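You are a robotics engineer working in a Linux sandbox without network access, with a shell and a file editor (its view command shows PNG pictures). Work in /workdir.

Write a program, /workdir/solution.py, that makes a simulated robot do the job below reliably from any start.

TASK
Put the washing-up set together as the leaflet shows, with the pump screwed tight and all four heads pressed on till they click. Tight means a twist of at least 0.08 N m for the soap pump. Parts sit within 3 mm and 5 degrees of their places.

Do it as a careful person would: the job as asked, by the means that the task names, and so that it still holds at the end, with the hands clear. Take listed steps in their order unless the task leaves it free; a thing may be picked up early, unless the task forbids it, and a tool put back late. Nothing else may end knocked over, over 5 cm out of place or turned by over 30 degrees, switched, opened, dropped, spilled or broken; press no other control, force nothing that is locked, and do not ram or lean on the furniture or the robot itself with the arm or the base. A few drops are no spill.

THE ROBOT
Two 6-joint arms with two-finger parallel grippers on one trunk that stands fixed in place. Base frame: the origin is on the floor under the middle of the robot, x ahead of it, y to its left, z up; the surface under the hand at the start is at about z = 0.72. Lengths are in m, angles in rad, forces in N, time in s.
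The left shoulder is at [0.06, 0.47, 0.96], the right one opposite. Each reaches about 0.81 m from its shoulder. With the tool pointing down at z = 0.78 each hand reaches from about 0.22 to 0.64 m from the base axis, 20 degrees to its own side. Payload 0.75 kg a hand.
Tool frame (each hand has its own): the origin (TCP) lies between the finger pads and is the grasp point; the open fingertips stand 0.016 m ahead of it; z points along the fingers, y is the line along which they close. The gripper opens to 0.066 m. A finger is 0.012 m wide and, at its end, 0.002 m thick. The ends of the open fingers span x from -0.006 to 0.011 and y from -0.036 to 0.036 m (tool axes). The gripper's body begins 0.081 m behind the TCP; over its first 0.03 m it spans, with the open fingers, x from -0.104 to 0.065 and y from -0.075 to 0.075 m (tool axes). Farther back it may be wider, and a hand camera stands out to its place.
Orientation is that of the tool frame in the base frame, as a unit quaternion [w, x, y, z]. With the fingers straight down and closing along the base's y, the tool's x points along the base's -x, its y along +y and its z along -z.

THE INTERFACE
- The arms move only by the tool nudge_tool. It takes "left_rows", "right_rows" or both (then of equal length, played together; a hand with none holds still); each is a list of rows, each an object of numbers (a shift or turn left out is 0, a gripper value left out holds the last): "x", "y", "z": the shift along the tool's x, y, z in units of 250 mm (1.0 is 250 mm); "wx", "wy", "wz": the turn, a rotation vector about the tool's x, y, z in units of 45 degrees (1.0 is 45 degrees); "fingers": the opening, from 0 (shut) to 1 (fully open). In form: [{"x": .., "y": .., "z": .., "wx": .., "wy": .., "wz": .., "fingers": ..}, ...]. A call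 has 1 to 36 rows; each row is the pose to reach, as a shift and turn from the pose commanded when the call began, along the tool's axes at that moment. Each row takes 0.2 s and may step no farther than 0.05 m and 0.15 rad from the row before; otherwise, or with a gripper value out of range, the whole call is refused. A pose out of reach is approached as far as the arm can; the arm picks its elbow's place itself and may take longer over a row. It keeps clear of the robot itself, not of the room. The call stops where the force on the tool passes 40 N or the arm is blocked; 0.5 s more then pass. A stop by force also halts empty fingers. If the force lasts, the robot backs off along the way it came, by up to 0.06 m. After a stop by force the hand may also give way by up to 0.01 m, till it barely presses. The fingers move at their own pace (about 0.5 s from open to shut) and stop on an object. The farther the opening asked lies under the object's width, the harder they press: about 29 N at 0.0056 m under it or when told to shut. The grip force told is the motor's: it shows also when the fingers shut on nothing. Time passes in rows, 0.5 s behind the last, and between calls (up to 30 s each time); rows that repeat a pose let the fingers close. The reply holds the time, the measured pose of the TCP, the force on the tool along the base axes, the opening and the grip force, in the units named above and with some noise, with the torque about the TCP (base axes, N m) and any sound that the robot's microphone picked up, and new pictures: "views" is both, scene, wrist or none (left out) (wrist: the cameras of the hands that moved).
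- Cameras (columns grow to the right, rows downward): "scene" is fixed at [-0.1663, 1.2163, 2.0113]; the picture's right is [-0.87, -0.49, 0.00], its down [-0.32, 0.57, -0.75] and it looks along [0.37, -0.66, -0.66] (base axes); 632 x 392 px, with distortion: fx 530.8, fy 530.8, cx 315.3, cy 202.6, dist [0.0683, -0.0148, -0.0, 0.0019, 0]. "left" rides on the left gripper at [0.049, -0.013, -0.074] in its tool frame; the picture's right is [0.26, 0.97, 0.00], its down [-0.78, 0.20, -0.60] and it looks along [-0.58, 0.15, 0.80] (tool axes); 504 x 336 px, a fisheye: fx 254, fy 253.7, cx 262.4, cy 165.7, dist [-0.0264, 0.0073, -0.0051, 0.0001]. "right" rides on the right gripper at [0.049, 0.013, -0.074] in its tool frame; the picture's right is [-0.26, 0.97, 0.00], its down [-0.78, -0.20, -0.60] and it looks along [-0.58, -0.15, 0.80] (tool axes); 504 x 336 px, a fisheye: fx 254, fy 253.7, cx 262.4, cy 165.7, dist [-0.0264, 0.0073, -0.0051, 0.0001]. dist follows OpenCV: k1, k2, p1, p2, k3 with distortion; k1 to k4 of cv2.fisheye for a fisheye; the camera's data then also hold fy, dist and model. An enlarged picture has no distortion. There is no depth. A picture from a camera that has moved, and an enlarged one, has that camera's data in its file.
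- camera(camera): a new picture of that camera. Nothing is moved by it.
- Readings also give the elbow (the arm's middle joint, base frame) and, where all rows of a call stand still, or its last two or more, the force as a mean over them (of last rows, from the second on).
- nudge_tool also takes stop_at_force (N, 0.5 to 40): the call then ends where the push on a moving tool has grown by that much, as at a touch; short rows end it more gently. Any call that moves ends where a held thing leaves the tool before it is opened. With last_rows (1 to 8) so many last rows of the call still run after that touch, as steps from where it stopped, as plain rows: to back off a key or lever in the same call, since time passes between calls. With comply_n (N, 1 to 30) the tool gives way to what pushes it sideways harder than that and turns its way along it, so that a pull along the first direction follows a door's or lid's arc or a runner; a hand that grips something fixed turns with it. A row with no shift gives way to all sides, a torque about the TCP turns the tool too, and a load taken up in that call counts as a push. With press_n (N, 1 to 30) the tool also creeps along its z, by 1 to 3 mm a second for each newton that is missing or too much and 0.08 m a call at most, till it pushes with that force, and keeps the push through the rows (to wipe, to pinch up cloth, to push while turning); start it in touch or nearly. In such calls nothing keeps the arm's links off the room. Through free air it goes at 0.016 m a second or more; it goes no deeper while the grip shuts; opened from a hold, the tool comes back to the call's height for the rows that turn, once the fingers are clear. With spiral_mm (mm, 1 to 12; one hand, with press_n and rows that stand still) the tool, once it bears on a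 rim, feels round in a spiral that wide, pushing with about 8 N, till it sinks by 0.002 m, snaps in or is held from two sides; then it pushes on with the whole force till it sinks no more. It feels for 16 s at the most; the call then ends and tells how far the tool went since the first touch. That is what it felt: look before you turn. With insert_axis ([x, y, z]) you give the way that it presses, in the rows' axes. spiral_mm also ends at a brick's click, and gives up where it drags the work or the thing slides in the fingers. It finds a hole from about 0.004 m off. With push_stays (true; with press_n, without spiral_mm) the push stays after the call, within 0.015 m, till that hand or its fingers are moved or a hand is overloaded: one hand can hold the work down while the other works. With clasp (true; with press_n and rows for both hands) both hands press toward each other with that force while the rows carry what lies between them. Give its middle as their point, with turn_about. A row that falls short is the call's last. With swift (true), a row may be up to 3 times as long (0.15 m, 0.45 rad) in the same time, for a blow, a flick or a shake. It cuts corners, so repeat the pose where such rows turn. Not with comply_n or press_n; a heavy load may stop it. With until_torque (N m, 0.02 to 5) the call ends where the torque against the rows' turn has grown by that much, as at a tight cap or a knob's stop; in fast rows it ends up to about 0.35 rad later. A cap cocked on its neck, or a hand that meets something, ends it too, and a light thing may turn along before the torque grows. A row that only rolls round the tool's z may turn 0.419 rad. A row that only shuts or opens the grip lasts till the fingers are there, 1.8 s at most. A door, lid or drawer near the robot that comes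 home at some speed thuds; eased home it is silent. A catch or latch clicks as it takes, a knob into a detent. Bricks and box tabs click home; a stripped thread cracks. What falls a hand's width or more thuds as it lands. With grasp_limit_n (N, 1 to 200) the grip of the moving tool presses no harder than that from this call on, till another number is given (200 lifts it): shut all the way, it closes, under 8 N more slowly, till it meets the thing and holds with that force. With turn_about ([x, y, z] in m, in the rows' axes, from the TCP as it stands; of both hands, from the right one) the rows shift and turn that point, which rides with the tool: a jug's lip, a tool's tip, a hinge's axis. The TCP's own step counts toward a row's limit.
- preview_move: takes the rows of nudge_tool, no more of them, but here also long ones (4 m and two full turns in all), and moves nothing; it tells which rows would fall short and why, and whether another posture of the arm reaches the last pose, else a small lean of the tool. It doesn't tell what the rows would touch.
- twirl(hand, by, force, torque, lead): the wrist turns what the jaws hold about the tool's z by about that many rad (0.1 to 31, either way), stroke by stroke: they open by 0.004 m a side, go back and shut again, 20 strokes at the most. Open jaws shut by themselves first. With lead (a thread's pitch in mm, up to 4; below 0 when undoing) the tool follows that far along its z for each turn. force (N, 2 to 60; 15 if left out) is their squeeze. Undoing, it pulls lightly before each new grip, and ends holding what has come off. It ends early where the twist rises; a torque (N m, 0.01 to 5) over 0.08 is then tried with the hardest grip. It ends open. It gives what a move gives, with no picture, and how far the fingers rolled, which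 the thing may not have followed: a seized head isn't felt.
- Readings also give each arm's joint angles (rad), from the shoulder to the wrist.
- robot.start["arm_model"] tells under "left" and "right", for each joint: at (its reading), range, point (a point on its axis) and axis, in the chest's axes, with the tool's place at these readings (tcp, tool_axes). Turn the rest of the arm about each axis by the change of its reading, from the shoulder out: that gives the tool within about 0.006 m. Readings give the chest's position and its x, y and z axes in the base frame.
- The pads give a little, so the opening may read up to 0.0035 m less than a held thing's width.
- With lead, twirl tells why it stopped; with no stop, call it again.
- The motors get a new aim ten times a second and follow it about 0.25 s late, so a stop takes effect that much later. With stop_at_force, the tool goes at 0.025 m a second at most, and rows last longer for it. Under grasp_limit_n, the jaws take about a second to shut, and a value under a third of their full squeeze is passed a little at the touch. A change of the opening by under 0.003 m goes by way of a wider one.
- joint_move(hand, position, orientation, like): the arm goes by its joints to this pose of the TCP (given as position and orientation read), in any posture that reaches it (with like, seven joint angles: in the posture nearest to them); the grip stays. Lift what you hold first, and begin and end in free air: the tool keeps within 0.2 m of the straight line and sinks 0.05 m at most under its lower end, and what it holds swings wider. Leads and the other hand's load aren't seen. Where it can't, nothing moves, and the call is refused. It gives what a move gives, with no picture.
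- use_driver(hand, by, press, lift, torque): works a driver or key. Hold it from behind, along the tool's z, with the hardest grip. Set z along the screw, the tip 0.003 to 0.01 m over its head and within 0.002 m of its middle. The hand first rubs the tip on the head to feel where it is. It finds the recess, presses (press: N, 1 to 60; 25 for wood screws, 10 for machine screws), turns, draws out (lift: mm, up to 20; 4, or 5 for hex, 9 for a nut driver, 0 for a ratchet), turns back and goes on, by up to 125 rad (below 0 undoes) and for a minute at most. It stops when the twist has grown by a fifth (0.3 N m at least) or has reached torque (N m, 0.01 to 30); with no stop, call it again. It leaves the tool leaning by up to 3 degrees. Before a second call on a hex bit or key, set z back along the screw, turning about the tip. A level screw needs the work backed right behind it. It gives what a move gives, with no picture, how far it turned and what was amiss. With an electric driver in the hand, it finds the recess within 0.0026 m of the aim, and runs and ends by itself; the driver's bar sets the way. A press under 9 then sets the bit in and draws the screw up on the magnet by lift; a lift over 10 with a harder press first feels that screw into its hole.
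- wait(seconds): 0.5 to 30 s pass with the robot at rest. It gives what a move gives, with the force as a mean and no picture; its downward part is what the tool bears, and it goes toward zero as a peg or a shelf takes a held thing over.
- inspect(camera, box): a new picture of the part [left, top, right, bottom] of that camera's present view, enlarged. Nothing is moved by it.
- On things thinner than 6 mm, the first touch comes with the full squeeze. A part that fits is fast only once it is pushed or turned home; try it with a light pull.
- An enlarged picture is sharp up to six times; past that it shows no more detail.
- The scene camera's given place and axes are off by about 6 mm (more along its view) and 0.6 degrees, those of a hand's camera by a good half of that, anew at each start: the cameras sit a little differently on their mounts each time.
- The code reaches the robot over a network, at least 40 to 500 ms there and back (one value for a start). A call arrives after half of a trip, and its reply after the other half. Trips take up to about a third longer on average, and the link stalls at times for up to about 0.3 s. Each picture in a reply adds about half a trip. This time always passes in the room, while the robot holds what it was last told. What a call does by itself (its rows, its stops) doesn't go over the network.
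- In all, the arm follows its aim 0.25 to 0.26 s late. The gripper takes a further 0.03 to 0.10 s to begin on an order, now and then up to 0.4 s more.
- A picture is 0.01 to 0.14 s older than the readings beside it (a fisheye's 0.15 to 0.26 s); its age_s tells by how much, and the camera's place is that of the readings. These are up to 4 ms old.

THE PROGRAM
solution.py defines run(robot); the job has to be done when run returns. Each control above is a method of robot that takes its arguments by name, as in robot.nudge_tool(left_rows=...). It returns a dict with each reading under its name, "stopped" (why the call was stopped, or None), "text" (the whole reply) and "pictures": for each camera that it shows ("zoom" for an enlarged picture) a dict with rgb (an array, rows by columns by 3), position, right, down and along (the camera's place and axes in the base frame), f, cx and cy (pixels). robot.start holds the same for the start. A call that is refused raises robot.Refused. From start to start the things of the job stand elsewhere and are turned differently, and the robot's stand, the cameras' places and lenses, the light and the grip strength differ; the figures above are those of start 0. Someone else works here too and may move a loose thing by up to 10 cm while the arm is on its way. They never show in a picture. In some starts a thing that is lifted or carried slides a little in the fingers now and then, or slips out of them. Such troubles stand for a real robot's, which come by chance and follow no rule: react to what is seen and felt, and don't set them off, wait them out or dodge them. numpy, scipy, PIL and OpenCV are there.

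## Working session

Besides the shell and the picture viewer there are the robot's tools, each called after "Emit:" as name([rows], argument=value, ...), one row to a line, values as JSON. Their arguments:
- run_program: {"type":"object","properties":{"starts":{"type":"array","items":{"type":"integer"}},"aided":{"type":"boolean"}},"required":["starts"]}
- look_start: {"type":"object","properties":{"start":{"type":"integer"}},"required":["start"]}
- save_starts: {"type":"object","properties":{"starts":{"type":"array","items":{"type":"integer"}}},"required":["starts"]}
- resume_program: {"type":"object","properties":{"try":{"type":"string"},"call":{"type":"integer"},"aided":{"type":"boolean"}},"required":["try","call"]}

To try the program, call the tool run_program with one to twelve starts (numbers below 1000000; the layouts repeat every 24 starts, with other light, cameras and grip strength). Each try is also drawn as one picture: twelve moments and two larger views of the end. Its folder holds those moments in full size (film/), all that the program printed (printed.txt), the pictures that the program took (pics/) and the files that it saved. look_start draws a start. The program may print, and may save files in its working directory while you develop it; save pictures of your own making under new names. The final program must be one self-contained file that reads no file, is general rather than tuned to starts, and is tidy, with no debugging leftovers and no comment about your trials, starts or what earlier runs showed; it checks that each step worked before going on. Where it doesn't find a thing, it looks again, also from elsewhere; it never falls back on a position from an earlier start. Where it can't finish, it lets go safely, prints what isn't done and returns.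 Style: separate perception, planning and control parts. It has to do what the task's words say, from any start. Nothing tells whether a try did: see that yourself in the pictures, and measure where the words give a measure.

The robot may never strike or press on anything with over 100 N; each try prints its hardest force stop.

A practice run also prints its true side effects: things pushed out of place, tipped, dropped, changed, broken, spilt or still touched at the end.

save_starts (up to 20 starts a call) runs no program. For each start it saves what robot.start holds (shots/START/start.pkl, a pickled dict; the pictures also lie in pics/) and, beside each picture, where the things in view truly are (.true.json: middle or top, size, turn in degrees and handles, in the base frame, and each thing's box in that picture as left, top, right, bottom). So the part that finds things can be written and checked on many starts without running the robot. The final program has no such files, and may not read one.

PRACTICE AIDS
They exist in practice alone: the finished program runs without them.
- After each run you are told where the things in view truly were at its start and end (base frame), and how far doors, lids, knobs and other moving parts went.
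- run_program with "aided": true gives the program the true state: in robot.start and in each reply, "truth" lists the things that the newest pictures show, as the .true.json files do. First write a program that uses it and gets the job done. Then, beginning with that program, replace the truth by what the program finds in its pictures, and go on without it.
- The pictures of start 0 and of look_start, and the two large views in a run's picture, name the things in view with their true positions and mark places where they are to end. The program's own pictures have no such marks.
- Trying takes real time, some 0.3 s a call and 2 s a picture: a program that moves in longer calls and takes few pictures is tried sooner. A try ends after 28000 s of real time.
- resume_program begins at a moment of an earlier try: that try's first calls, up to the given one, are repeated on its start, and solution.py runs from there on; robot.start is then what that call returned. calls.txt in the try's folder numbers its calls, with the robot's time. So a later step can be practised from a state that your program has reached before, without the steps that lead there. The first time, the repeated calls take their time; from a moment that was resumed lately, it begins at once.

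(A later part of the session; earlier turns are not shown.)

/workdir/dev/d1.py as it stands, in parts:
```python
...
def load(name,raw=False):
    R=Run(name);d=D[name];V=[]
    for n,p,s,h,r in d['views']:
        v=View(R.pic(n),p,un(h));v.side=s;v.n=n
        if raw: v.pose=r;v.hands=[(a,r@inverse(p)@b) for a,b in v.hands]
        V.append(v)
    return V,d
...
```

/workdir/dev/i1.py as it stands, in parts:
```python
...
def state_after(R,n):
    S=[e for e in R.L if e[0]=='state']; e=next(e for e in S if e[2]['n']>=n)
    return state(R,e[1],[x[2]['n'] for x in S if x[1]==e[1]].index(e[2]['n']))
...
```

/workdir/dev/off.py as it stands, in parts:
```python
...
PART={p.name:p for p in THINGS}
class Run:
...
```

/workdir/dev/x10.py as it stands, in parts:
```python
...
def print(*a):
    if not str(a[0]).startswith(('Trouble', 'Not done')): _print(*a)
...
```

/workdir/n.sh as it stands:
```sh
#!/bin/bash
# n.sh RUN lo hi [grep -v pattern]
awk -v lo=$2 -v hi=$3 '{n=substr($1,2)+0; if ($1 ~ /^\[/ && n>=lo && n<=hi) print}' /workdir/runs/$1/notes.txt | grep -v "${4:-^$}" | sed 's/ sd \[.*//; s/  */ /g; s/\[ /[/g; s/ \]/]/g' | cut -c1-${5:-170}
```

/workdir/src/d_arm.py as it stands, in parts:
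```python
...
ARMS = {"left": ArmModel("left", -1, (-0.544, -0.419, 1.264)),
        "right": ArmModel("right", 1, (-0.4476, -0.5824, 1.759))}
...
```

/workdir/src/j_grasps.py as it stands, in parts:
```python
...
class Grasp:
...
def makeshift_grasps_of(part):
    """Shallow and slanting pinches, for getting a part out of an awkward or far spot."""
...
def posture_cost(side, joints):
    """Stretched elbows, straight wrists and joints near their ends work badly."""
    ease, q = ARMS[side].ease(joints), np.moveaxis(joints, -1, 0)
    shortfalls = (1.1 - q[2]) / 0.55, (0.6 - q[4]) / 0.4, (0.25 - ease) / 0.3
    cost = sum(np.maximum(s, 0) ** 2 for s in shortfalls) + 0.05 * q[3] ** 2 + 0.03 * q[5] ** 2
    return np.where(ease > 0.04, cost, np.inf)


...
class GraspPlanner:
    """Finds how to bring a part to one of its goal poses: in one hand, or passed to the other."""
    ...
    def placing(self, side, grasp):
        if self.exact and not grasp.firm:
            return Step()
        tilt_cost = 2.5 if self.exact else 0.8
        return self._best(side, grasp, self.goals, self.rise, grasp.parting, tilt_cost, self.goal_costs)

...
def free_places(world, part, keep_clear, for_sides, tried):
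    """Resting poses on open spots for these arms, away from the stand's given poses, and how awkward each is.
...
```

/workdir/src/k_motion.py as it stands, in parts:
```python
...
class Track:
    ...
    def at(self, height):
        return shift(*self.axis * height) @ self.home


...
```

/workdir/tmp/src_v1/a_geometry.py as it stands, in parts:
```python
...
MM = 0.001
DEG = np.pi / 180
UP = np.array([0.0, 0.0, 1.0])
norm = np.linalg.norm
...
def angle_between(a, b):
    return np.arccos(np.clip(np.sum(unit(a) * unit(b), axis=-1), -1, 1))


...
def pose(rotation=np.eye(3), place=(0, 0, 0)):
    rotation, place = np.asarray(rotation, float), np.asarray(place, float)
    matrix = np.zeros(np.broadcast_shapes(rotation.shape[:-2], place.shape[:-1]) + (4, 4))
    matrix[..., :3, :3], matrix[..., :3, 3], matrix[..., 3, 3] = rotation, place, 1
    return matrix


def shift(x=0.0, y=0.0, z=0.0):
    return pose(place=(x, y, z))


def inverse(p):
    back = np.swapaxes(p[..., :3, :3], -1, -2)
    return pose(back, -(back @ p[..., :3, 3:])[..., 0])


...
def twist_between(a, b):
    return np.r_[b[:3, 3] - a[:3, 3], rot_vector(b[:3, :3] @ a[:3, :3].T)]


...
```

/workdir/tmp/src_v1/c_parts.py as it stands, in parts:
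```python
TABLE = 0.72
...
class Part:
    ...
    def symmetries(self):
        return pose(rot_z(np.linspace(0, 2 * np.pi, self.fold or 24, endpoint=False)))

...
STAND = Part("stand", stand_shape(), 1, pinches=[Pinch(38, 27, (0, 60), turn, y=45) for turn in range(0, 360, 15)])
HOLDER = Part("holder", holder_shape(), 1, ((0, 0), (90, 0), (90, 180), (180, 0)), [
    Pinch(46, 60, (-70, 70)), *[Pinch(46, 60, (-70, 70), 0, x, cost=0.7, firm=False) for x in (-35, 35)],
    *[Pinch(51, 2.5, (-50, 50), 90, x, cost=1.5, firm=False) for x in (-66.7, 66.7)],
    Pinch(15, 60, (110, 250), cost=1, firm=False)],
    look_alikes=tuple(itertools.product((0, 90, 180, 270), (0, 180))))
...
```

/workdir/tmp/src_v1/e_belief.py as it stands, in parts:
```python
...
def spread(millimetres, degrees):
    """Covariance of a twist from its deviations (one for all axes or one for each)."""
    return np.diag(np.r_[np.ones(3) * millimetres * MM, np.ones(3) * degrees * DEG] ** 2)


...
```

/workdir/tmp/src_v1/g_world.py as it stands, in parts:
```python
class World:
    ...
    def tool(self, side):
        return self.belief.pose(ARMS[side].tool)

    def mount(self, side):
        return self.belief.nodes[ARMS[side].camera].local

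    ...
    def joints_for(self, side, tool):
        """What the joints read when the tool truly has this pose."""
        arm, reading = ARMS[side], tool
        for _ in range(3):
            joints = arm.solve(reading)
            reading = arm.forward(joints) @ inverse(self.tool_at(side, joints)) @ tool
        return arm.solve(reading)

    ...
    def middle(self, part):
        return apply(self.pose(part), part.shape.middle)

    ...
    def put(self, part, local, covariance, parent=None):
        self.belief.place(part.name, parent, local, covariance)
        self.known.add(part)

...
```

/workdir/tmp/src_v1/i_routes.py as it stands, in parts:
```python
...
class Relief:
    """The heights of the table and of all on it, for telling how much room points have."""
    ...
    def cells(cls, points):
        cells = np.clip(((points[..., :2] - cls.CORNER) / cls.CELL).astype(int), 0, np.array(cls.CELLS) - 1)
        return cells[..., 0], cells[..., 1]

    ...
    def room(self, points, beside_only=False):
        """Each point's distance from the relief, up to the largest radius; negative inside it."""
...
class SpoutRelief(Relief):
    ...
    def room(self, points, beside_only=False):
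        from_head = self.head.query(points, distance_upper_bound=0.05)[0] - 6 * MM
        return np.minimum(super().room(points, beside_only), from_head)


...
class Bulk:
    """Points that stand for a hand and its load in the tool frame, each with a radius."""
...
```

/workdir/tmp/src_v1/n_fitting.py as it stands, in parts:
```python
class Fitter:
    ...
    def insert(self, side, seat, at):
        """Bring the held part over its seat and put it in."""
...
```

```bash
cd /workdir && cat dev/off.py; cat dev/j1.py; ls runs | tail -8; ./n.sh 041_start89 0 400 "see\|line\|view" 150 | tail -30; grep -n "def set_down" -A16 src/n_fitting.py
```

```text
"""offline helpers: load a try, rebuild views, draw overlays"""
import sys,pickle,glob,json,os
os.environ['OPENBLAS_NUM_THREADS']='1'
exec(''.join(open(f).read() for f in sorted(glob.glob('/workdir/src/*.py')))+open('/workdir/dev/harness.py').read())
sys.path.insert(0,'/workdir/tmp');from mont import mont;from plot import plot
SH={p.name:p.shape for p in THINGS};SH.update({'f+':FINGERS[1],'f-':FINGERS[-1],'tips':OPEN_FINGERTIPS,**{s:a.body for s,a in ARMS.items()}})
PART={p.name:p for p in THINGS}
class Run:
    def __init__(s,name):
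        s.dir='/workdir/runs/'+name;L=pickle.load(open(s.dir+'/log.pkl','rb'));s.L=L
        s.calls={e[1]:e[2:] for e in L if e[0]=='call'};s.fits=[e[1] for e in L if e[0]=='fit']
        s.shots=[n for n,c in s.calls.items() if c[0]=='inspect']
        s.files=dict(zip(s.shots[::-1],sorted(glob.glob(s.dir+'/pics/*_zoom.png'),key=lambda f:-int(os.path.basename(f).split('_')[0]))))
    def pic(s,n):
        p=dict(s.calls[n][2]['pictures']['zoom']);p['rgb']=cv2.imread(s.files[n])[...,::-1].copy();return p
    def view(s,e): return View(s.pic(e['n']),e['cam'],un(e['hands']))
    def truth(s,upto=10**9):
        T={}
        for n,c in s.calls.items():
            if n>upto: break
            seen={}
            for t in c[2].get('truth') or []: seen.setdefault(t['name'],[]).append(t)
            for k,v in seen.items():
                if len(v)>=len(T.get(k,[])):T[k]=v
        return T
def un(l): return [(SH[n],p.astype(float)) for n,p in l]
def bright(rgb):
    im=rgb[...,::-1].astype(float);return np.ascontiguousarray(np.clip((im/np.percentile(im,99))**.75*245,0,255).astype('uint8'))
def draw(v,items,text='',sc=1,blockers=()):
    im=cv2.resize(bright(v.rgb),None,fx=sc,fy=sc,interpolation=cv2.INTER_CUBIC)
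    for sh,P,*col in items:
        o=Outline(v,sh,P,[b for b in blockers if b[0] is not sh])
        if not len(o.index): continue
        d,w=o.match(3)
        for p,ww in zip(o.pixels,w): cv2.circle(im,tuple((((p+.5)*sc-.5)*16).round().astype(int)),14,col[0] if col else (0,0,255) if ww<.3 else (255,0,0),-1,cv2.LINE_AA,4)
    cv2.putText(im,text,(3,20),0,.7,(0,0,0),4);cv2.putText(im,text,(3,20),0,.7,(0,255,255),2)
    return im
def shot(R,n,sc=1):
    F=[e for e in R.fits if e['n']==n]
    if not F:
        return draw(View(R.pic(n),np.eye(4),[]),[],str(n),sc)
    v=R.view(F[0])
    return draw(v,[(SH[e['shape']],v.pose@inverse(e['cam'])@e['pose']) for e in F],f"{n}{F[0]['side'][0]} "+' '.join(f"{e['q']:.2f}" for e in F),sc,un(F[-1]['blockers']))
class Replay:
    """world + eyes fed from a log; goto(n) gives the view of call n"""
    def __init__(s,R):
        s.R=R;s.start=copy.deepcopy(R.calls[0][2])
        for p in s.start['pictures'].values(): p['rgb']=np.zeros((336,504,3),np.uint8)
        s.w=World(s.start);s.e=Eyes(s,s.w)
        globals()['REC']=s;s.n=0;s.truth=R.truth()
    def inspect(s,**k): return {'pictures':{'zoom':s.R.pic(s.n)}}
    def goto(s,n):
        s.n=n;k=max(i for i,c in s.R.calls.items() if i<n and 'left_position' in c[2]);s.w.read(s.R.calls[k][2])
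        s.side=s.R.calls[n][1]['camera'];return s.e.shoot(s.side,(0,0,1,1))
def fitdims(build,p,free,obs,reaches=(6,5,4,3,3,3),prior=1.):
    "obs: [view, pose, guess, cov, blockers]"
    p=dict(p);p0=np.array([p[k] for k in free])
    for reach in reaches:
        sh=build(**p);dX=[]
        for k in free:
            s2=build(**{**p,k:p[k]+1e-4});dd,j=cKDTree(s2.edge_points).query(sh.edge_points);dX.append((s2.edge_points[j]-sh.edge_points)/1e-4*(dd<2e-5)[:,None])
        H=np.eye(len(free))/prior**2;g=-H@(np.array([p[k] for k in free])-p0);rs=[]
        for o in obs:
            v,P,G,C,B=o;ol=Outline(v,sh,P,B);S=np.linalg.inv(C)
            if ol.lengths.sum()<30: continue
            for it in range(3):
                ol.put(P);d,w=ol.match(reach);J=np.einsum('ij,ijk->ik',ol.normals,ol.flow);q=(w*ol.lengths).sum()/ol.lengths.sum();w=w*ol.lengths/20
                A=np.linalg.inv(J.T@(J*w[:,None])+S);b=J.T@(w*d)-S@twist_between(G,P)
                if it<2: P=moved(P,A@b)
            o[1]=P;rs.append((np.sqrt((w*d*d).sum()/w.sum()),q))
            K=np.stack([(J[:,:3]*(x[ol.index]@P[:3,:3].T)).sum(1) for x in dX],1);Bm=K.T@(J*w[:,None])
            H=H+K.T@(K*w[:,None])-Bm@A@Bm.T;g+=K.T@(w*d)-Bm@A@b
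        for k,x in zip(free,np.linalg.solve(H,g)):p[k]+=x
    print(' '.join(f'{k}={p[k]:.2f}({s:.2f})' for k,s in zip(free,np.sqrt(np.diag(np.linalg.inv(H))))),np.mean(rs,0),len(rs))
    return p
def dfl(f):
    import inspect;return {k:v.default for k,v in inspect.signature(f).parameters.items()}
def runs(pat): return sorted((os.path.basename(d) for d in glob.glob('/workdir/runs/'+pat)),key=lambda d:(d[:3],int(d.split('start')[1])))
def state(run,tag,k=0):
    R=run if isinstance(run,Run) else Run(run);st=[e[2] for e in R.L if e[0]=='state' and e[1]==tag][k]
    start=copy.deepcopy(R.calls[0][2]);last=[e for e in R.L if e[0]=='call' and e[1]<=st['n'] and 'left_position' in e[4]][-1][4]
    start.update({k:v for k,v in last.items() if k!='pictures'});w=World(start)
    w.belief.nodes={k:Node(**v) for k,v in st['nodes'].items()};w.belief.covariance=st['cov']
    w.known={PART[k] for k in st['known']};w.held={s:PART[k] for s,k in st['held'].items()};w.joints=st['joints'];w.st=st
    return w
# plan drags offline: RUN:n:part
import sys; sys.path.insert(0,'/workdir/dev')
from i1 import *
ims=[]
for arg in sys.argv[1:]:
    r,n,name=arg.split(':'); R=Run(r); w=state_after(R,int(n)); part=PART[name]
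    if part not in w.known: print(arg,'unknown'); continue
    t=time.time(); d=plan_drag(w,part); ways,c=drag_ways(w,Relief(w,[part]),part)
    print(arg,w.middle(part),len(ways),'ways',d.cost,d.side,f'{time.time()-t:.1f}s')
    h=Relief(w).layers[...,0]; im=cv2.cvtColor((np.clip((h-TABLE)/.08,0,1)**.5*255).astype('uint8'),cv2.COLOR_GRAY2BGR)
    if d.side:
        p=apply(d.touch,FINGERTIP); print(p,d.way,angle_between(d.touch[:3,2],-UP)/DEG,w.joints_for(d.side,d.touch))
        cv2.arrowedLine(im,tuple(map(int,Relief.cells(p)[::-1])),tuple(map(int,Relief.cells(p+d.way)[::-1])),(0,0,255))
    c=Relief.cells(w.middle(part)); ims.append(cv2.resize(im[c[0]-90:c[0]+90,c[1]-90:c[1]+90][::-1,::-1],None,fx=1.5,fy=1.5))
cv2.imwrite('/workdir/tmp/a.png',np.hstack(ims))
040_start89
040_start90
040_start92
040_start93
040_start94
040_start95
041_start89
042_start87
[330] PLAN divider 1 aside none
[330] PLAN divider 1 aside none
[330] DRAG divider 1 left 2.18 [18.12 -67.61 0.] 25.0 [([0.442, 0.175, 0.768], 4), ([0.513, 0.059, 0.729], 90)]
[333] grip left 0.0 -> 0.0 21.8
[335] lower to 15.0 h 16.0 lat [-0.03 0.18 0.]
[341] CAUGHT to -25.0 h 3.65 lat [-0.4 1.03 0.]
[346] CAUGHT to -25.0 h -4.57 lat [-1.47 2.08 0.]
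[349] CAUGHT to -25.0 h -4.68 lat [-1.71 -1.1 0.]
[352] CAUGHT to -25.0 h -4.35 lat [3.93 4.52 0.]
[355] DRAGGED [([0.442, 0.175, 0.768], 4), ([0.542, 0.002, 0.721], 90)]
[355] TROUBLE the divider 1 could not be gripped where it lay
[356] STATE stand cpu 10 real 347
[360] FIND stand 2 0.63 [343 34 720] tilt 0 yaw -33 true-err [1. -7. 1.] tilt 0 yaw -32.0
[364] FIND divider 1 2 0.41 [571 20 721] tilt 90 yaw -47 true-err [6. -4. 0.] tilt 90 yaw 134.0
[364] PLAN divider 1 exact none
[364] PLAN divider 1 aside none
[364] PLAN divider 1 aside 6.1 r p[0 7 29] a60 t30
[368] lower to 17.19 h 16.03 lat [1.32 0.16 0.62]
[370] lower to 0.0 h -0.11 lat [0.37 0.43 0.32]
[373] grip right 0.0 -> 51.7 29.8
[377] TROUBLE there is no place to put the divider 1
[383] FIND stand 2 0.59 [343 34 721] tilt 0 yaw -33 true-err [1. -7. 2.] tilt 0 yaw -32.0
[384] PLAN divider 1 aside 2.6 r p[0 6 28] a80 t11
[384] TROUBLE there is no place to put the divider 1
[390] FIND stand 2 0.62 [343 34 721] tilt 0 yaw -33 true-err [1. -7. 2.] tilt 0 yaw -32.0
[391] PLAN divider 1 aside 2.6 r p[0 6 28] a80 t11
[391] TROUBLE there is no place to put the divider 1
[397] FIND stand 2 0.62 [343 34 720] tilt 0 yaw -33 true-err [1. -7. 1.] tilt 0 yaw -32.0
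[398] PLAN divider 1 aside 2.6 r p[0 6 28] a80 t11
[398] TROUBLE there is no place to put the divider 1
17:    def set_down(self, side, at):
18-        """Put the held part on the table; by touch alone if it is not clear how it sits in the fingers."""
19-        part = self.world.held[side]
20-        self.motion.park(OTHER[side])
21-        height = 30 * MM if self.eyes.look(side, part)[0] else 80 * MM
22-        self.motion.travel({side: shift(z=height) @ at @ self.hands.grasp_of(side).hold})
23-        step = 10 * MM if self.eyes.look(side, part)[0] else 4 * MM
24-        track = replace(self.track(side, at), axis=UP)
25-        if self.motion.advance(track, 5 * MM, step):
26-            self.motion.advance(track, -40 * MM, 3 * MM)
27-        self.hands.let_go(side)
28-
29-    def insert(self, side, seat, at):
30-        """Bring the held part over its seat and put it in."""
31-        self.motion.park(OTHER[side])
32-        self.motion.travel({side: shift(z=seat.hover) @ at @ self.hands.grasp_of(side).hold})
33-        self._sight(side, seat)
```

```bash
cd /workdir && grep -n "HOLDER\s*=" -B2 -A22 src/c_parts.py | head -80; grep -n "class Pinch" -A16 src/c_parts.py; grep -n "class Bulk" -A40 src/i_routes.py
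```

```text
175-
176-STAND = Part("stand", stand_shape(), 1, pinches=[Pinch(38, 27, (0, 60), turn, y=45) for turn in range(0, 360, 15)])
177:HOLDER = Part("holder", holder_shape(), 1, ((0, 0), (90, 0), (90, 180), (180, 0)), [
178-    Pinch(46, 60, (-70, 70)), *[Pinch(46, 60, (-70, 70), 0, x, cost=0.7, firm=False) for x in (-35, 35)],
179-    *[Pinch(51, 2.5, (-50, 50), 90, x, cost=1.5, firm=False) for x in (-66.7, 66.7)],
180-    Pinch(15, 60, (110, 250), cost=1, firm=False)],
181-    look_alikes=tuple(itertools.product((0, 90, 180, 270), (0, 180))))
182-DIVIDERS = [Part(f"divider {n}", divider_shape(), 2, ((90, 0), (0, 0)), [
183-    Pinch(67, 3, (0, 90)), Pinch(45, 3, (0, 180), cost=0.3), Pinch(25, 3, (60, 180), cost=0.3),
184-    Pinch(28, 52.8, (50, 130), 90, y=5.5, cost=1, firm=False, sink=6)], clarity=0.5) for n in (1, 2)]
185-DISPENSER = Part("dispenser", dispenser_shape(), 4, ((0, 0), (90, 0)), [
186-    Pinch(73, 48, (0, 110)), Pinch(45, 48, (0, 180), cost=0.1), Pinch(28, 48, (50, 180), cost=0.2)],
187-    clarity=0.48, look_alikes=((0, 0), (180, 0, 44)))
188-PUMP = Part("pump", pump_shape(), 0, ((90, 0), (80, 0)), [
189-    Pinch(85, 31, (0, 150)), Pinch(104, 7, (0, 100), cost=0.6, firm=False),
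190-    Pinch(62, 6, (80, 150), cost=0.3, firm=False), Pinch(22, 6, (60, 180), cost=2, firm=False)])
191-PUMP_HEAD = Part("pump head", pump_head_shape(), 1, ((0, 0), (30, 0), (180, 0), (90, 77), (90, -77)), [
192-    Pinch(12, 21.5, (-180, 170), 90), Pinch(16, 43, (-180, 170), y=-10.4, cost=1, firm=False),
193-    *[Pinch(12, 21.5, (-180, 170), 90 + skew, cost=abs(skew) / 60, firm=False) for skew in (-35, -20, 20, 35)]],
194-    topples=((65, 0), (87, 0), (28, 90), (28, -90)))
195-BLOCKS = {colour: sponge_block(colour) for colour in ("blue", "pink")}
196-HANDLES = {colour: Part(f"{colour} handle", handle_shape(colour), 0, ((0, 0), (90, 0)), [
197-    Pinch(86, 18, (0, 120)), Pinch(55, 18, (0, 180), cost=0.2)], clarity=0.55) for colour in SOCKETS}
198-HEADS = {
199-    "teal": brush_head("teal", 90, [Pinch(38, 36, (0, 180)), Pinch(54, 36, (0, 180), cost=0.2)],
85:class Pinch:
86-    """A place to pinch a part at; measures in mm and degrees."""
87-    height: float
88-    width: float
89-    angles: tuple                   # from where the fingers may come: 0 is from the top, 180 from below
90-    turn: float = 0                 # of the closing line, from the part's y
91-    x: float = 0
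92-    y: float = 0
93-    cost: float = 0
94-    firm: bool = True               # good enough for fitting the part
95-    sink: float = 0                 # how much farther the fingertips then go, to touch what a flat part lies on
96-
97-
98-@dataclass(eq=False)
99-class Part:
100-    """A thing on the table. Its frame has the origin under its foot and z upward."""
101-    name: str
78:class Bulk:
79-    """Points that stand for a hand and its load in the tool frame, each with a radius."""
80-
81-    def __init__(self, side, opening, load=np.zeros((0, 3))):
82-        groups = ((finger_points(opening), 0), (ARMS[side].body_points, 10 * MM), (load, 2 * MM))
83-        self.points = np.vstack([points for points, _ in groups])
84-        self.radii = np.concatenate([np.full(len(points), radius) for points, radius in groups])
85-
86-    @classmethod
87-    def of(cls, world, side):
88-        if side not in world.held:
89-            return cls(side, FULL_OPENING)
90-        part = world.held[side]
91-        return cls(side, world.openings[side], apply(inverse(world.tool(side)) @ world.pose(part), part.spots[0][::3]))
92-
93-    def bottom(self, tools):
94-        return tools[:, 2, 3] + (tools[:, 2, :3] @ self.points.T - self.radii).min(axis=1)
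95-
96-    def room(self, relief, tools):
97-        return (relief.room(spread_points(tools, self.points)) - self.radii).min(axis=-1)
98-
99-
100-HAND_BALLS = np.array([(2, 0, 0, 42), (3, 0, -45, 58), (3, 55, -80, 30), (3, -55, -80, 30), (48, 0, -86, 30),
101-                       (-78, 0, -107, 45), (0, 0, -125, 50), (0, 0, -195, 55)]) * MM
102-
103-
104-def arm_balls(world, side, tools):
105-    """Centres and radii of balls that cover the load, the hand and the forearm at each tool pose."""
106-    arm, balls = ARMS[side], HAND_BALLS
107-    if side in world.held:
108-        part = world.held[side]
109-        balls = np.vstack([np.r_[apply(inverse(world.tool(side)), world.middle(part)), part.shape.radius], balls])
110-    waist, upper = arm.steps(arm.solve(tools))[:2]
111-    elbow = (waist @ upper)[..., None, :3, 3] + arm.shoulder
112-    hand = spread_points(tools, balls[:, :3])
113-    share = np.linspace(0, 0.8, 5)[:, None]
114-    forearm = elbow * (1 - share) + hand[..., -1:, :] * share
115-    return np.concatenate([hand, forearm], axis=-2), np.r_[balls[:, 3], np.full(5, 55 * MM)]
116-
117-
118-def room_between_arms(world, side, tools, other_tool=None, first_ball=0):
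```

```bash
cd /workdir && cat > dev/k1.py <<'E'
import sys; sys.path.insert(0,'/workdir/dev')
from i1 import *
R=Run('041_start89'); w=state_after(R,380); part=PART['divider 1']; print(w.held, w.st.keys())
g=w.st['grasps']['right']; g=Grasp(**g) if isinstance(g,dict) else g
hold=inverse(w.pose(part))@w.tool('right'); print(g.hold*[1,1,1,1000]); print(hold*[1,1,1,1000]); print(g)
places,costs=free_places(w,part,[w.pose(STAND)],ARMS,())
for up in (0,3,6,10):
  p=GraspPlanner(w,part,shift(z=up*MM)@places,.03,False,makeshift_grasps_of,costs)
  for gg in (g,g.at(hold)):
    s=p.placing('right',gg); print(up,s.cost,None if s.at is None else (s.at[:3,3],s.at[2,2]))
E
python dev/k1.py; ./n.sh 042_start87 0 500 "see\|line\|view\|lower\|CAUGHT" 170 | head -40
```

```text
[241] FIND holder 2 0.53 [710 277 758] tilt 91 yaw -153 true-err [5. -4. 2.] tilt 92 yaw 27.0
[241] PLAN holder exact none
[241] PLAN holder aside none
[241] PLAN holder aside none
[241] DRAG holder left 3.51 [-49.5 49.5 0.] 40.0 [([0.719, 0.253, 0.756], 92)]
[244] grip left 0.0 -> 0.0 15.6
[273] DRAGGED [([0.719, 0.251, 0.756], 92)]
[273] TROUBLE the holder could not be gripped where it lay
[274] STATE stand cpu 15 real 342
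[278] FIND stand 2 0.59 [313 1 719] tilt 0 yaw -88 true-err [3. -2. -0.] tilt 0 yaw -88.0
[282] FIND holder 2 0.44 [711 274 757] tilt 91 yaw 26 true-err [6. -5. 1.] tilt 92 yaw 26.0
[282] PLAN holder exact none
[282] PLAN holder aside none
[282] PLAN holder aside none
[282] DRAG holder left 4.06 [-35. 60.62 0.] 40.0 [([0.719, 0.251, 0.756], 92)]
[285] grip left 0.0 -> 0.0 16.9
[304] DRAGGED [([0.699, 0.298, 0.758], 92)]
[304] TROUBLE the holder could not be gripped where it lay
[305] STATE stand cpu 28 real 402
[309] FIND stand 2 0.64 [314 1 721] tilt 0 yaw -88 true-err [4. -2. 2.] tilt 0 yaw -88.0
[313] FIND holder 2 0.49 [697 323 760] tilt 91 yaw 17 true-err [7. -4. 1.] tilt 92 yaw 17.0
[313] PLAN holder exact none
[313] PLAN holder aside none
[313] PLAN holder aside none
[313] DRAG holder left 3.63 [-35. 60.62 0.] 25.0 [([0.699, 0.298, 0.758], 92)]
[316] grip left 0.0 -> 0.0 16.2
[337] DRAGGED [([0.677, 0.342, 0.759], 90)]
[337] TROUBLE the holder could not be gripped where it lay
[338] STATE stand cpu 45 real 465
[342] FIND stand 2 0.55 [313 1 718] tilt 0 yaw -88 true-err [3. -2. -1.] tilt 0 yaw -88.0
[346] FIND holder 2 0.44 [677 367 759] tilt 89 yaw 13 true-err [7. -5. 0.] tilt 90 yaw 13.0
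[346] PLAN holder exact none
[346] PLAN holder aside none
[346] PLAN holder aside none
[346] DRAG holder left 1.46 [-49.5 -49.5 0.] 25.0 [([0.677, 0.342, 0.759], 90)]
[349] grip left 0.0 -> 0.0 17.2
[370] DRAGGED [([0.64, 0.303, 0.759], 90)]
[370] TROUBLE the holder could not be gripped where it lay
[371] STATE stand cpu 62 real 533
[375] FIND stand 2 0.54 [314 1 718] tilt 0 yaw -88 true-err [4. -2. -1.] tilt 0 yaw -88.0Traceback (most recent call last):
  File "/workdir/dev/k1.py", line 3, in <module>
    R=Run('041_start89'); w=state_after(R,380); part=PART['divider 1']; print(w.held, w.st.keys())
                            ~~~~~~~~~~~^^^^^^^
  File "/workdir/dev/i1.py", line 6, in state_after
    S=[e for e in R.L if e[0]=='state']; e=next(e for e in S if e[2]['n']>=n)
                                           ~~~~^^^^^^^^^^^^^^^^^^^^^^^^^^^^^^
StopIteration
```

```bash
cd /workdir && cat dev/harness.py | head -80; python - <<'E'
import pickle
for r in ('041_start89','042_start87'):
    L=pickle.load(open(f'/workdir/runs/{r}/log.pkl','rb')); print([(e[1],e[2]['n']) for e in L if e[0]=='state'])
E
```

```text
# ---------------------------------------------------------------- dev harness
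import pickle, time, traceback, copy
cv2.setNumThreads(1)
np.set_printoptions(precision=2, suppress=True, linewidth=200)
LOG = []; NOTES = []; T0 = time.time()
def note(*a):
    NOTES.append(f"[{REC.n if 'REC' in globals() else 0}] " + ' '.join(str(np.round(x, 2)) if isinstance(x, (float, np.floating, np.ndarray)) else str(x) for x in a))
def tw(t): return np.r_[t[:3] / MM, t[3:] / DEG]
class Recorder:
    def __init__(s, robot):
        s.robot = robot; s.start = robot.start; s.Refused = robot.Refused; s.n = 0; s.truth = {}; s.spent = 0
        s.keep('start', {}, robot.start)
    def keep(s, name, kw, r):
        r2 = dict(r); r2['pictures'] = {k: {a: b for a, b in p.items() if a != 'rgb'} for k, p in (r.get('pictures') or {}).items()}
        LOG.append(('call', s.n, name, kw, r2))
        seen = {}
        for t in r.get('truth') or []: seen.setdefault(t['name'], []).append(t)
        for k, v in seen.items():
            if len(v) >= len(s.truth.get(k, [])): s.truth[k] = v
        extra = [l for l in r.get('text', '').split('\n') if l and not l.startswith(('stops so', 'hardest press', 'left_', 'right_', 'time_s', 'chest', 'left joints', 'right joints'))]
        if name not in ('inspect', 'start') and (extra or r.get('stopped')): note('TEXT', name, r.get('stopped'), extra)
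    def __getattr__(s, name):
        def call(**kw):
            t = time.time(); r = getattr(s.robot, name)(**kw); s.spent += time.time() - t
            s.n += 1; s.keep(name, kw, r); return r
        return call
SHAPE_NAMES = {id(p.shape): p.name for p in THINGS}
SHAPE_NAMES.update({id(FINGERS[1]): 'f+', id(FINGERS[-1]): 'f-', id(OPEN_FINGERTIPS): 'tips', **{id(a.body): s for s, a in ARMS.items()}})
def named(l): return [(SHAPE_NAMES[id(s)], p.astype(np.float32)) for s, p in l]
_follow = Eyes.follow
def follow(self, view, name, shape, blockers, *a, **k):
    b = self.world.belief
    e = dict(n=REC.n, name=name, shape=SHAPE_NAMES[id(shape)], cam=view.pose, guess=b.pose(name), cov=b.doubt(name, 'picture'), hands=named(view.hands), blockers=named(blockers), side=b.nodes['picture'].parent.split()[0])
    fit = _follow(self, view, name, shape, blockers, *a, **k)
    e.update(pose=fit.pose, q=fit.quality, after=b.pose(name), cam2=view.pose, joints=dict(self.world.joints), info=fit.information, twist=fit.twist); LOG.append(('fit', e))
    note('  see', e['side'][0], name, 'q', fit.quality, 'sur', fit.surprise, 'd', tw(twist_between(e['guess'], fit.pose)), 'sd', tw(np.sqrt(np.diag(e['cov']))).round(1))
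    return fit
Eyes.follow = follow
TRUE_NAMES = {'stand': 'stone sink stand', 'holder': 'white sponge holder', 'divider 1': 'green divider', 'divider 2': 'green divider', 'dispenser': 'green soap dispenser', 'pump': 'soap pump', 'pump head': 'pump head', 'blue block': 'blue scouring block', 'pink block': 'pink sponge block', 'teal head': 'teal bottle brush head', 'orange head': 'orange pot brush head', 'purple head': 'purple sponge head', 'beech board': 'beech drying board', 'walnut board': 'walnut drying board', **{c + ' handle': c + ' tipped brush handle' for c in SOCKETS}}
def true_entry(part, truth=None):
    l = sorted((truth or REC.truth).get(TRUE_NAMES[part.name], []), key=lambda t: t['centre'][0])
    return (l[-1] if part.name == 'divider 2' else l[0]) if l else None
def true_upright(part):
    t = true_entry(part)
    if 'board' in part.name: return shift(*t['centre'][:2], TABLE)
    P = pose(rot_z(t['yaw'] * DEG), t['centre']) @ shift(*-part.shape.middle)
    if part is STAND: P[2, 3] = TABLE
    return P
def run(robot):
    global REC
    REC = Recorder(robot)
    try: main(REC)
    except Exception: note(traceback.format_exc()); print(traceback.format_exc()[-200:])
    finally:
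        pickle.dump(LOG, open('log.pkl', 'wb')); open('notes.txt', 'w').write('\n'.join(NOTES) + '\n')
        print('calls', REC.n, 'real', round(time.time() - T0), 'in calls', round(REC.spent), 'cpu', round(time.process_time()), 'MB', __import__('resource').getrusage(0).ru_maxrss // 1024)
[('stand', 356)]
[('stand', 274), ('stand', 305), ('stand', 338), ('stand', 371), ('stand', 404)]
```

```bash
cd /workdir && cat dev/hooks.py | cut -c1-220; cat dev/x10.py dev/x6.py | cut -c1-220
```

```text
def hook(cls, name, after=None, before=None):
    f = getattr(cls, name)
    def g(self, *a, **k):
        if before: before(self, *a, **k)
        r = f(self, *a, **k)
        if after: after(self, r, *a, **k)
        return r
    setattr(cls, name, g)
def desc(st):
    if not st.side: return 'none'
    T = st.at @ st.grasp.hold; p = apply(st.grasp.hold, PINCH_POINT) / MM
    return f"{st.cost:.1f} {st.side[0]} p{p.round().astype(int)} a{angle_between(st.grasp.hold[:3,2],-UP)/DEG:.0f} t{angle_between(T[:3,2],-UP)/DEG:.0f}"
def pdesc(P): return 'None' if P is None else f"{(P[:3,3]/MM).round().astype(int)} tilt {angle_between(P[:3,2],UP)/DEG:.0f} yaw {yaw_of(P)/DEG:.0f}"
def terr(part, P):
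    l = REC.truth.get(TRUE_NAMES[part.name])
    if not l or P is None: return ''
    c = apply(P, part.shape.corners); c = (c.min(0) + c.max(0)) / 2
    t = min(l, key=lambda t: norm(c - t['centre']))
    return f"true-err {((c - t['centre'])/MM).round()} tilt {t.get('tilt')} yaw {t.get('yaw')}"
hook(Finder, 'find', lambda s, r, part, *a, **k: (note('FIND', part.name, len(s.views), r[1], pdesc(r[0]), terr(part, r[0])), LOG.append(('find', REC.n, part.name, r, [(v.n, v.pose, named(v.hands)) for v in s.views], nam
hook(Eyes, 'shoot', lambda s, r, *a: setattr(r, 'n', REC.n))
hook(Finder, 'find_board', lambda s, r, part: note('FIND', part.name, r[1], pdesc(r[0])))
hook(GraspPlanner, 'picking', lambda s, r, *a, **k: note('PLAN', s.part.name, 'exact' if s.exact else 'aside', desc(r)))
hook(Hands, 'hand_over', before=lambda s, g, st: note('HANDOVER', desc(st)))
hook(Motion, 'grip', lambda s, r, side, o, *a, **k: note(' grip', side, o / MM, '->', s.world.openings[side] / MM, s.reply[side + '_grasp_force']))
hook(Motion, 'line', lambda s, r, side, goal, *a, **k: note('   line', side[0], 'miss', s.miss(side, goal, PINCH_POINT) / MM, (twist_between(s.world.tool(side), goal)[3:] / DEG).round(1), 'z', s.world.tool(side)[2, 3] / 
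hook(Motion, 'advance', lambda s, r, t, to, step: note(' lower to' if r else ' CAUGHT to', to / MM, 'h', s.height(t) / MM, 'lat', s.miss(t.side, t.at(s.height(t)), t.point) / MM))
def mis(w, seat):
    at = w.pose(seat.part); g = seat.part.nearest_like(w.seated_pose(seat), at); R = w.pose(STAND)[:3, :3]
    return ((w.middle(seat.part) - apply(g, seat.part.shape.middle)) @ R / MM).round(1), (twist_between(g, at)[3:] @ R / DEG).round(1)
def save_state(job, tag):
    w = job.world
    st = dict(n=REC.n, nodes={k: vars(v) for k, v in w.belief.nodes.items()}, cov=w.belief.covariance, known=[p.name for p in w.known], held={s: p.name for s, p in w.held.items()},
              servos={s: vars(v) for s, v in job.motion.servos.items()}, offsets=job.eyes.offsets, grasps={s: vars(g) for s, g in job.hands.grasps.items()}, joints=dict(w.joints))
    LOG.append(('state', tag, copy.deepcopy(st))); note('STATE', tag, 'cpu', round(time.process_time()), 'real', round(time.time() - T0))
def restore(robot, run, tag):
    L = pickle.load(open(f'/workdir/runs/{run}/log.pkl', 'rb')); st = [e[2] for e in L if e[0] == 'state' and tag in (e[1], e[2]['n'])][0]
    robot.start = dict(robot.start); robot.start['pictures'] = {k: dict(p, rgb=np.zeros((336, 504, 3), np.uint8)) for k, p in L[0][4]['pictures'].items()}
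    LOG[:] = [L[0]]
    last = [e for e in L if e[0] == 'call' and e[1] <= st['n'] and 'left_position' in e[4]][-1][4]
    robot.start.update({k: v for k, v in last.items() if k != 'pictures'})
    job = Job(robot); w = job.world
    w.belief.nodes = {k: Node(**v) for k, v in st['nodes'].items()}; w.belief.covariance = st['cov']; P = {p.name: p for p in THINGS}
    w.known = {P[k] for k in st['known']}; w.held = {s: P[k] for s, k in st['held'].items()}; job.eyes.offsets = st['offsets']; w.joints = st['joints']
    for s, v in st['servos'].items(): vars(job.motion.servos[s]).update(v)
    job.hands.grasps = {s: Grasp(**g) for s, g in st['grasps'].items()}; robot.n = st['n']
    return job
hook(Job, 'verify', lambda s, r, seat: note('FITTED', seat.part.name, *mis(s.world, seat)))
hook(Job, 'tighten', lambda s, r, seat: note('TIGHT', *mis(s.world, seat), *mis(s.world, LEAFLET[3])), lambda s, seat: save_state(s, 'tighten'))
hook(Job, 'complete', before=lambda s, seat: save_state(s, seat.part.name))
hook(Job, 'bring_stand_near', before=lambda s: save_state(s, 'stand'))
hook(Motion, 'swing', lambda s, r, side, q: note('   swing', q[5], 'lag', wrap(q - s.world.joints[side])[5] * ARMS[side].sign / DEG, 'M', s.reply[side + '_moment'][2], s.world.tool(side)[:3, 3] / MM, s.reply[side + '_wri
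hook(Fitter, '_press', lambda s, r, *a: note('PRESSED'))
hook(Trouble, '__init__', lambda s, r, *a: note('TROUBLE', *a))
_plan_route = plan_route
def plan_route(*a):
    t = time.process_time(); r = _plan_route(*a); t = time.process_time() - t
    if r is None or t > 1 or len(r) > 40: note('ROUTE', a[2], None if r is None else len(r), t)
    return r
_plan_view = plan_view
def plan_view(world, relief, side, points, *a):
    r = _plan_view(world, relief, side, points, *a)
    if r is None: note('VIEW none')
    elif world.held:
        t = points.mean(axis=0); d = t - (r @ world.mount(side))[:3, 3]
        note('  view', side[0], 'head', round(wrap(np.arctan2(d[1], d[0]) - heading_from(side, t)) / DEG), 'pitch', round(angle_between(d, -UP) / DEG), 'd', norm(d), 'room', round(room_between_arms(world, side, r) / MM),
    return r
hook(Scout, 'check', lambda s, r, seat: note('CHECK', seat.part.name, r, *mis(s.world, seat)))
hook(Fitter, 'adjust', before=lambda s, side, seat: note('ADJUST', seat.part.name))
hook(Screwer, '_stroke', lambda s, r, *a: note('STROKE', *r))
hook(Hands, 'drag', lambda s, r, part, d: note('DRAGGED', [(t['centre'], t.get('tilt')) for t in REC.truth.get(TRUE_NAMES[part.name], [])]), lambda s, part, d: note('DRAG', part.name, d.side, d.cost, d.way / MM, angle_be
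# stress test: injected drops; a failed seat is skipped
hook(Job, 'finish', before=lambda s: save_state(s, 'end'))
STRESS = dict(rng=None, done=set(), lifted=set())
def rng():
    if STRESS['rng'] is None: STRESS['rng'] = np.random.default_rng(int(abs(sum(REC.start['left_wrist_force']) * 1e4 + REC.start['left_position'][0] * 1e6)))
    return STRESS['rng']
_travel = Motion.travel
def travel(self, goals, opening=None):
    side = next(iter(goals)); part = self.world.held.get(side)
    if part in QUOTA and QUOTA[part] > 0:
        if rng().random() < (0.7 if part is HOLDER else 0.5):
            QUOTA[part] -= 1
            path = plan_route(self.world, Relief(self.world), side, goals[side], True)
            if path is not None:
                k = max(2, int(len(path) * rng().random())); self.play({side: list(path[:k])})
                note('INJECT drop', part.name, k, len(path), (self.world.middle(part) / MM).round())
                self.play({side: list(path[k - 1:k + 3]) + list(path[k - 1:k + 3][-1:]) or [path[-1]]}, self.world.openings[side] + 12 * MM); self.grip(side, self.world.openings[side] + 12 * MM); self.grip(side, 0)
                note('INJECT fell', [(t['centre'], t.get('tilt')) for t in REC.truth.get(TRUE_NAMES[part.name], [])])
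                raise Trouble('injected drop')
    return _travel(self, goals, opening)
Motion.travel = travel
_lift = Hands._lift
def lift(self, side, part, height):
    if part not in STRESS['lifted']:
        STRESS['lifted'].add(part)
        if rng().random() < P_BACK:
            note('INJECT put back', part.name); self._as_expected = lambda *a: False
            try: return _lift(self, side, part, height)
            finally: del self._as_expected
    return _lift(self, side, part, height)
Hands._lift = lift
_complete = Job.complete
def complete(self, seat):
    if seat.on is not STAND and not self.world.in_seat(SEATS[seat.on]): return note('SKIPPED', seat.part.name)
    try: _complete(self, seat)
    except Trouble as t:
        note('FAILED', seat.part.name, t); _print('FAILED', seat.part.name, t)
        for part in list(self.world.held.values()):
            with suppress(Trouble): self.attempt(self.clear_away, part, [self.world.pose(STAND)], tries=1)
Job.complete = complete
_inspect = Job.inspect
Job.inspect = lambda s, seat, limit: _inspect(s, seat, limit) if s.world.in_seat(seat) else None
_print = print
def print(*a):
    if not str(a[0]).startswith(('Trouble', 'Not done')): _print(*a)
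P_BACK = 0.1
QUOTA = {HOLDER: 3, DIVIDERS[0]: 1, DISPENSER: 1}
del LEAFLET[4:]
hook(Job, 'finish', before=lambda s: save_state(s, 'end'))
```

```bash
cd /workdir && ./n.sh 042_start87 370 500 "see\|line\|view\|lower\|CAUGHT" 170 | head -30; cat > dev/k1.py <<'E'
import sys; sys.path.insert(0,'/workdir/dev')
from i1 import *
R=Run('041_start89'); w=state_after(R,350); part=PART['divider 1']
e=[e for e in R.fits if e['name']=='divider 1' and e['n']<=377][-1]; w.joints=e['joints']; print(e['n'])
f=[e for e in R.fits if e['name']!='divider 1' and e['n']<=377][-2:]; print([(x['name'],x['n']) for x in f])
tool=[x for x in R.fits if x['name']==ARMS['right'].tool and x['n']==e['n']]
tool=tool[-1]['after'] if tool else e['cam2']@inverse(w.mount('right'))
hold=inverse(e['after'])@tool; print(hold*[1,1,1,1000]); w.put(part,e['after'],spread(1,1))
g=min(makeshift_grasps_of(part),key=lambda g:min(norm(twist_between(s@g.hold,hold)*[20,20,20,1,1,1]) for s in part.symmetries)); print(g.hold*[1,1,1,1000],g.width,g.spare,g.back)
places,costs=free_places(w,part,[w.pose(STAND)],ARMS,())
for up in (0,3,6,10):
  p=GraspPlanner(w,part,shift(z=up*MM)@places,.03,False,makeshift_grasps_of,costs)
  for gg in (g,g.at(hold)):
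    s=p.placing('right',gg); print(up,s.cost,None if s.at is None else (s.at[:3,3],s.at[2,2]))
E
python dev/k1.py; sed -n 1,84p src/c_parts.py | grep -n "def holder_shape" -A14; grep -n "def holder_shape" -A14 src/c_parts.py
```

```text
[370] DRAGGED [([0.64, 0.303, 0.759], 90)]
[370] TROUBLE the holder could not be gripped where it lay
[371] STATE stand cpu 62 real 533
[375] FIND stand 2 0.54 [314 1 718] tilt 0 yaw -88 true-err [4. -2. -1.] tilt 0 yaw -88.0
[379] FIND holder 2 0.49 [641 327 759] tilt 88 yaw 11 true-err [7. -6. 1.] tilt 90 yaw 11.0
[379] PLAN holder exact none
[379] PLAN holder aside none
[379] PLAN holder aside none
[379] DRAG holder left 1.86 [-60.62 35. 0.] 25.0 [([0.64, 0.303, 0.759], 90)]
[382] grip left 0.0 -> 0.0 17.3
[403] DRAGGED [([0.592, 0.327, 0.759], 90)]
[403] TROUBLE the holder could not be gripped where it lay
[404] STATE stand cpu 79 real 595
[408] FIND stand 2 0.55 [313 1 718] tilt 0 yaw -88 true-err [3. -2. -1.] tilt 0 yaw -88.0
[412] FIND holder 2 0.47 [595 354 759] tilt 89 yaw 9 true-err [8. -3. 0.] tilt 90 yaw 9.0
[412] PLAN holder exact none
[412] PLAN holder aside none
[412] PLAN holder aside none
[412] DRAG holder left 1.81 [60.62 -35. 0.] 25.0 [([0.592, 0.327, 0.759], 90)]
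[415] grip left 0.0 -> 0.0 15.3
[436] DRAGGED [([0.653, 0.293, 0.759], 90)]
[436] TROUBLE the holder could not be gripped where it lay
[436] Traceback (most recent call last):
377
[('stand', 360)]
[[   0.     -1.      0.     -0.2 ]
 [  -0.51   -0.     -0.86   17.35]
 [   0.86   -0.     -0.51   27.85]
 [   0.      0.      0.   1000.  ]]
[[  -0.     -1.     -0.      0.  ]
 [  -0.5     0.     -0.87   19.12]
 [   0.87    0.     -0.5    32.4 ]
 [   0.      0.      0.   1000.  ]] 0.0528 0.008 0.03119489215920137
0 1.5736406227687756 (array([ 0.38, -0.17,  0.72]), np.float64(6.123233995736766e-17))
0 inf None
3 0.8909782672548452 (array([ 0.38, -0.17,  0.72]), np.float64(6.123233995736766e-17))
3 1.2590949835241687 (array([ 0.38, -0.17,  0.72]), np.float64(6.123233995736766e-17))
6 0.6004142122565941 (array([ 0.38, -0.17,  0.73]), np.float64(6.123233995736766e-17))
6 0.7604060639890602 (array([ 0.38, -0.17,  0.73]), np.float64(6.123233995736766e-17))
10 0.45327761039181214 (array([ 0.38, -0.17,  0.73]), np.float64(6.123233995736766e-17))
10 0.5087478340220823 (array([ 0.38, -0.17,  0.73]), np.float64(6.123233995736766e-17))
47:def holder_shape():
48-    box = ["white"] + [ring(z, 68 - d, 30 - d, 4 - d, steps=4)
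49-                       for z, d in ((0, 0), (61.6, 0), (61.6, 2.5), (3.8, 2.5))]
50-    ribs = [block("white", *sorted((x + a * 2, x + a * 3.6)), *sorted((b * 27.5, b * 25.3)), 3.8, 61)
51-            for x in SLOTS for a in (-1, 1) for b in (-1, 1)]
52-    return Shape(box, *ribs)
53-
54-
55-def divider_shape():
56-    half = [(26.4, 0), (26.4, 59), (12.8, 59), (11, 78)]
57-    outline = half + [(-x, z) for x, z in reversed(half)]
58-    return Shape(["green"] + [np.array([(x, y, z) for x, z in outline]) * MM for y in (1.5, -1.5)])
59-
60-
61-def dispenser_shape():
47:def holder_shape():
48-    box = ["white"] + [ring(z, 68 - d, 30 - d, 4 - d, steps=4)
49-                       for z, d in ((0, 0), (61.6, 0), (61.6, 2.5), (3.8, 2.5))]
50-    ribs = [block("white", *sorted((x + a * 2, x + a * 3.6)), *sorted((b * 27.5, b * 25.3)), 3.8, 61)
51-            for x in SLOTS for a in (-1, 1) for b in (-1, 1)]
52-    return Shape(box, *ribs)
53-
54-
55-def divider_shape():
56-    half = [(26.4, 0), (26.4, 59), (12.8, 59), (11, 78)]
57-    outline = half + [(-x, z) for x, z in reversed(half)]
58-    return Shape(["green"] + [np.array([(x, y, z) for x, z in outline]) * MM for y in (1.5, -1.5)])
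59-
60-
61-def dispenser_shape():
```

```bash
cd /workdir && cat > dev/k2.py <<'E'
import sys; sys.path.insert(0,'/workdir/dev')
from i1 import *
R=Run('042_start87'); w=state_after(R,400); part=HOLDER
e=[e for e in R.fits if e['name']=='holder' and e['n']<=412][-1]; w.put(part,e['after'],spread(1,1)); print(e['after'])
places,costs=free_places(w,part,[w.pose(STAND)],ARMS,()); print(len(places))
p=GraspPlanner(w,part,places,.03,False,makeshift_grasps_of,costs)
for side in ARMS:
    rows=[]
    for g in p.grasps:
        for t in w.pose(part)@part.symmetries@g.hold:
            q=w.joints_for(side,t); pc=posture_cost(side,q)
            if t[2,2]<.05: rows.append((Bulk(side,g.opening).room(p.relief,t[None])[0]/MM,float(pc),angle_between(t[:3,2],-UP)/DEG,g.width/MM,*t[:3,3],p.placing(side,g).cost if np.isfinite(pc) else -1))
    print(side,len(rows)); print(np.array(sorted(rows,reverse=True)[:8]))
print(len(part.symmetries),part.fold)
h=Relief(w).layers[...,0]; c=Relief.cells(w.middle(part)); im=np.clip((h[c[0]-90:c[0]+90,c[1]-90:c[1]+90]-TABLE)/.15,0,1)[::-1,::-1]**.5*255
cv2.imwrite('/workdir/tmp/a.png',cv2.resize(im.astype('uint8'),None,fx=3,fy=3))
E
python dev/k2.py
```

```text
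[[ 0.99  0.01  0.15  0.59]
 [ 0.15  0.02 -0.99  0.35]
 [-0.01  1.    0.02  0.76]
 [ 0.    0.    0.    1.  ]]
576
left 368
[[12.     inf 40.48  2.5   0.54  0.28  0.77 -1.  ]
 [11.79   inf 46.89  2.5   0.54  0.29  0.77 -1.  ]
 [10.83   inf 38.74  2.5   0.67  0.31  0.77 -1.  ]
 [10.44   inf 40.06  2.5   0.67  0.31  0.77 -1.  ]
 [10.     inf 54.76  2.5   0.54  0.29  0.77 -1.  ]
 [ 7.61   inf 40.48  2.5   0.54  0.29  0.77 -1.  ]
 [ 6.25   inf 63.07  2.5   0.54  0.29  0.77 -1.  ]
 [ 4.69   inf 38.74  2.5   0.54  0.28  0.77 -1.  ]]
right 368
[[20.     inf 54.76  2.5   0.54  0.29  0.77 -1.  ]
 [20.     inf 46.89  2.5   0.54  0.29  0.77 -1.  ]
 [12.     inf 40.48  2.5   0.54  0.28  0.77 -1.  ]
 [ 8.68   inf 38.74  2.5   0.67  0.31  0.77 -1.  ]
 [ 7.61   inf 40.48  2.5   0.54  0.29  0.77 -1.  ]
 [ 6.73   inf 40.48  2.5   0.67  0.31  0.77 -1.  ]
 [ 6.25   inf 63.07  2.5   0.54  0.29  0.77 -1.  ]
 [ 6.11   inf 46.05  2.5   0.66  0.31  0.77 -1.  ]]
1 1
```

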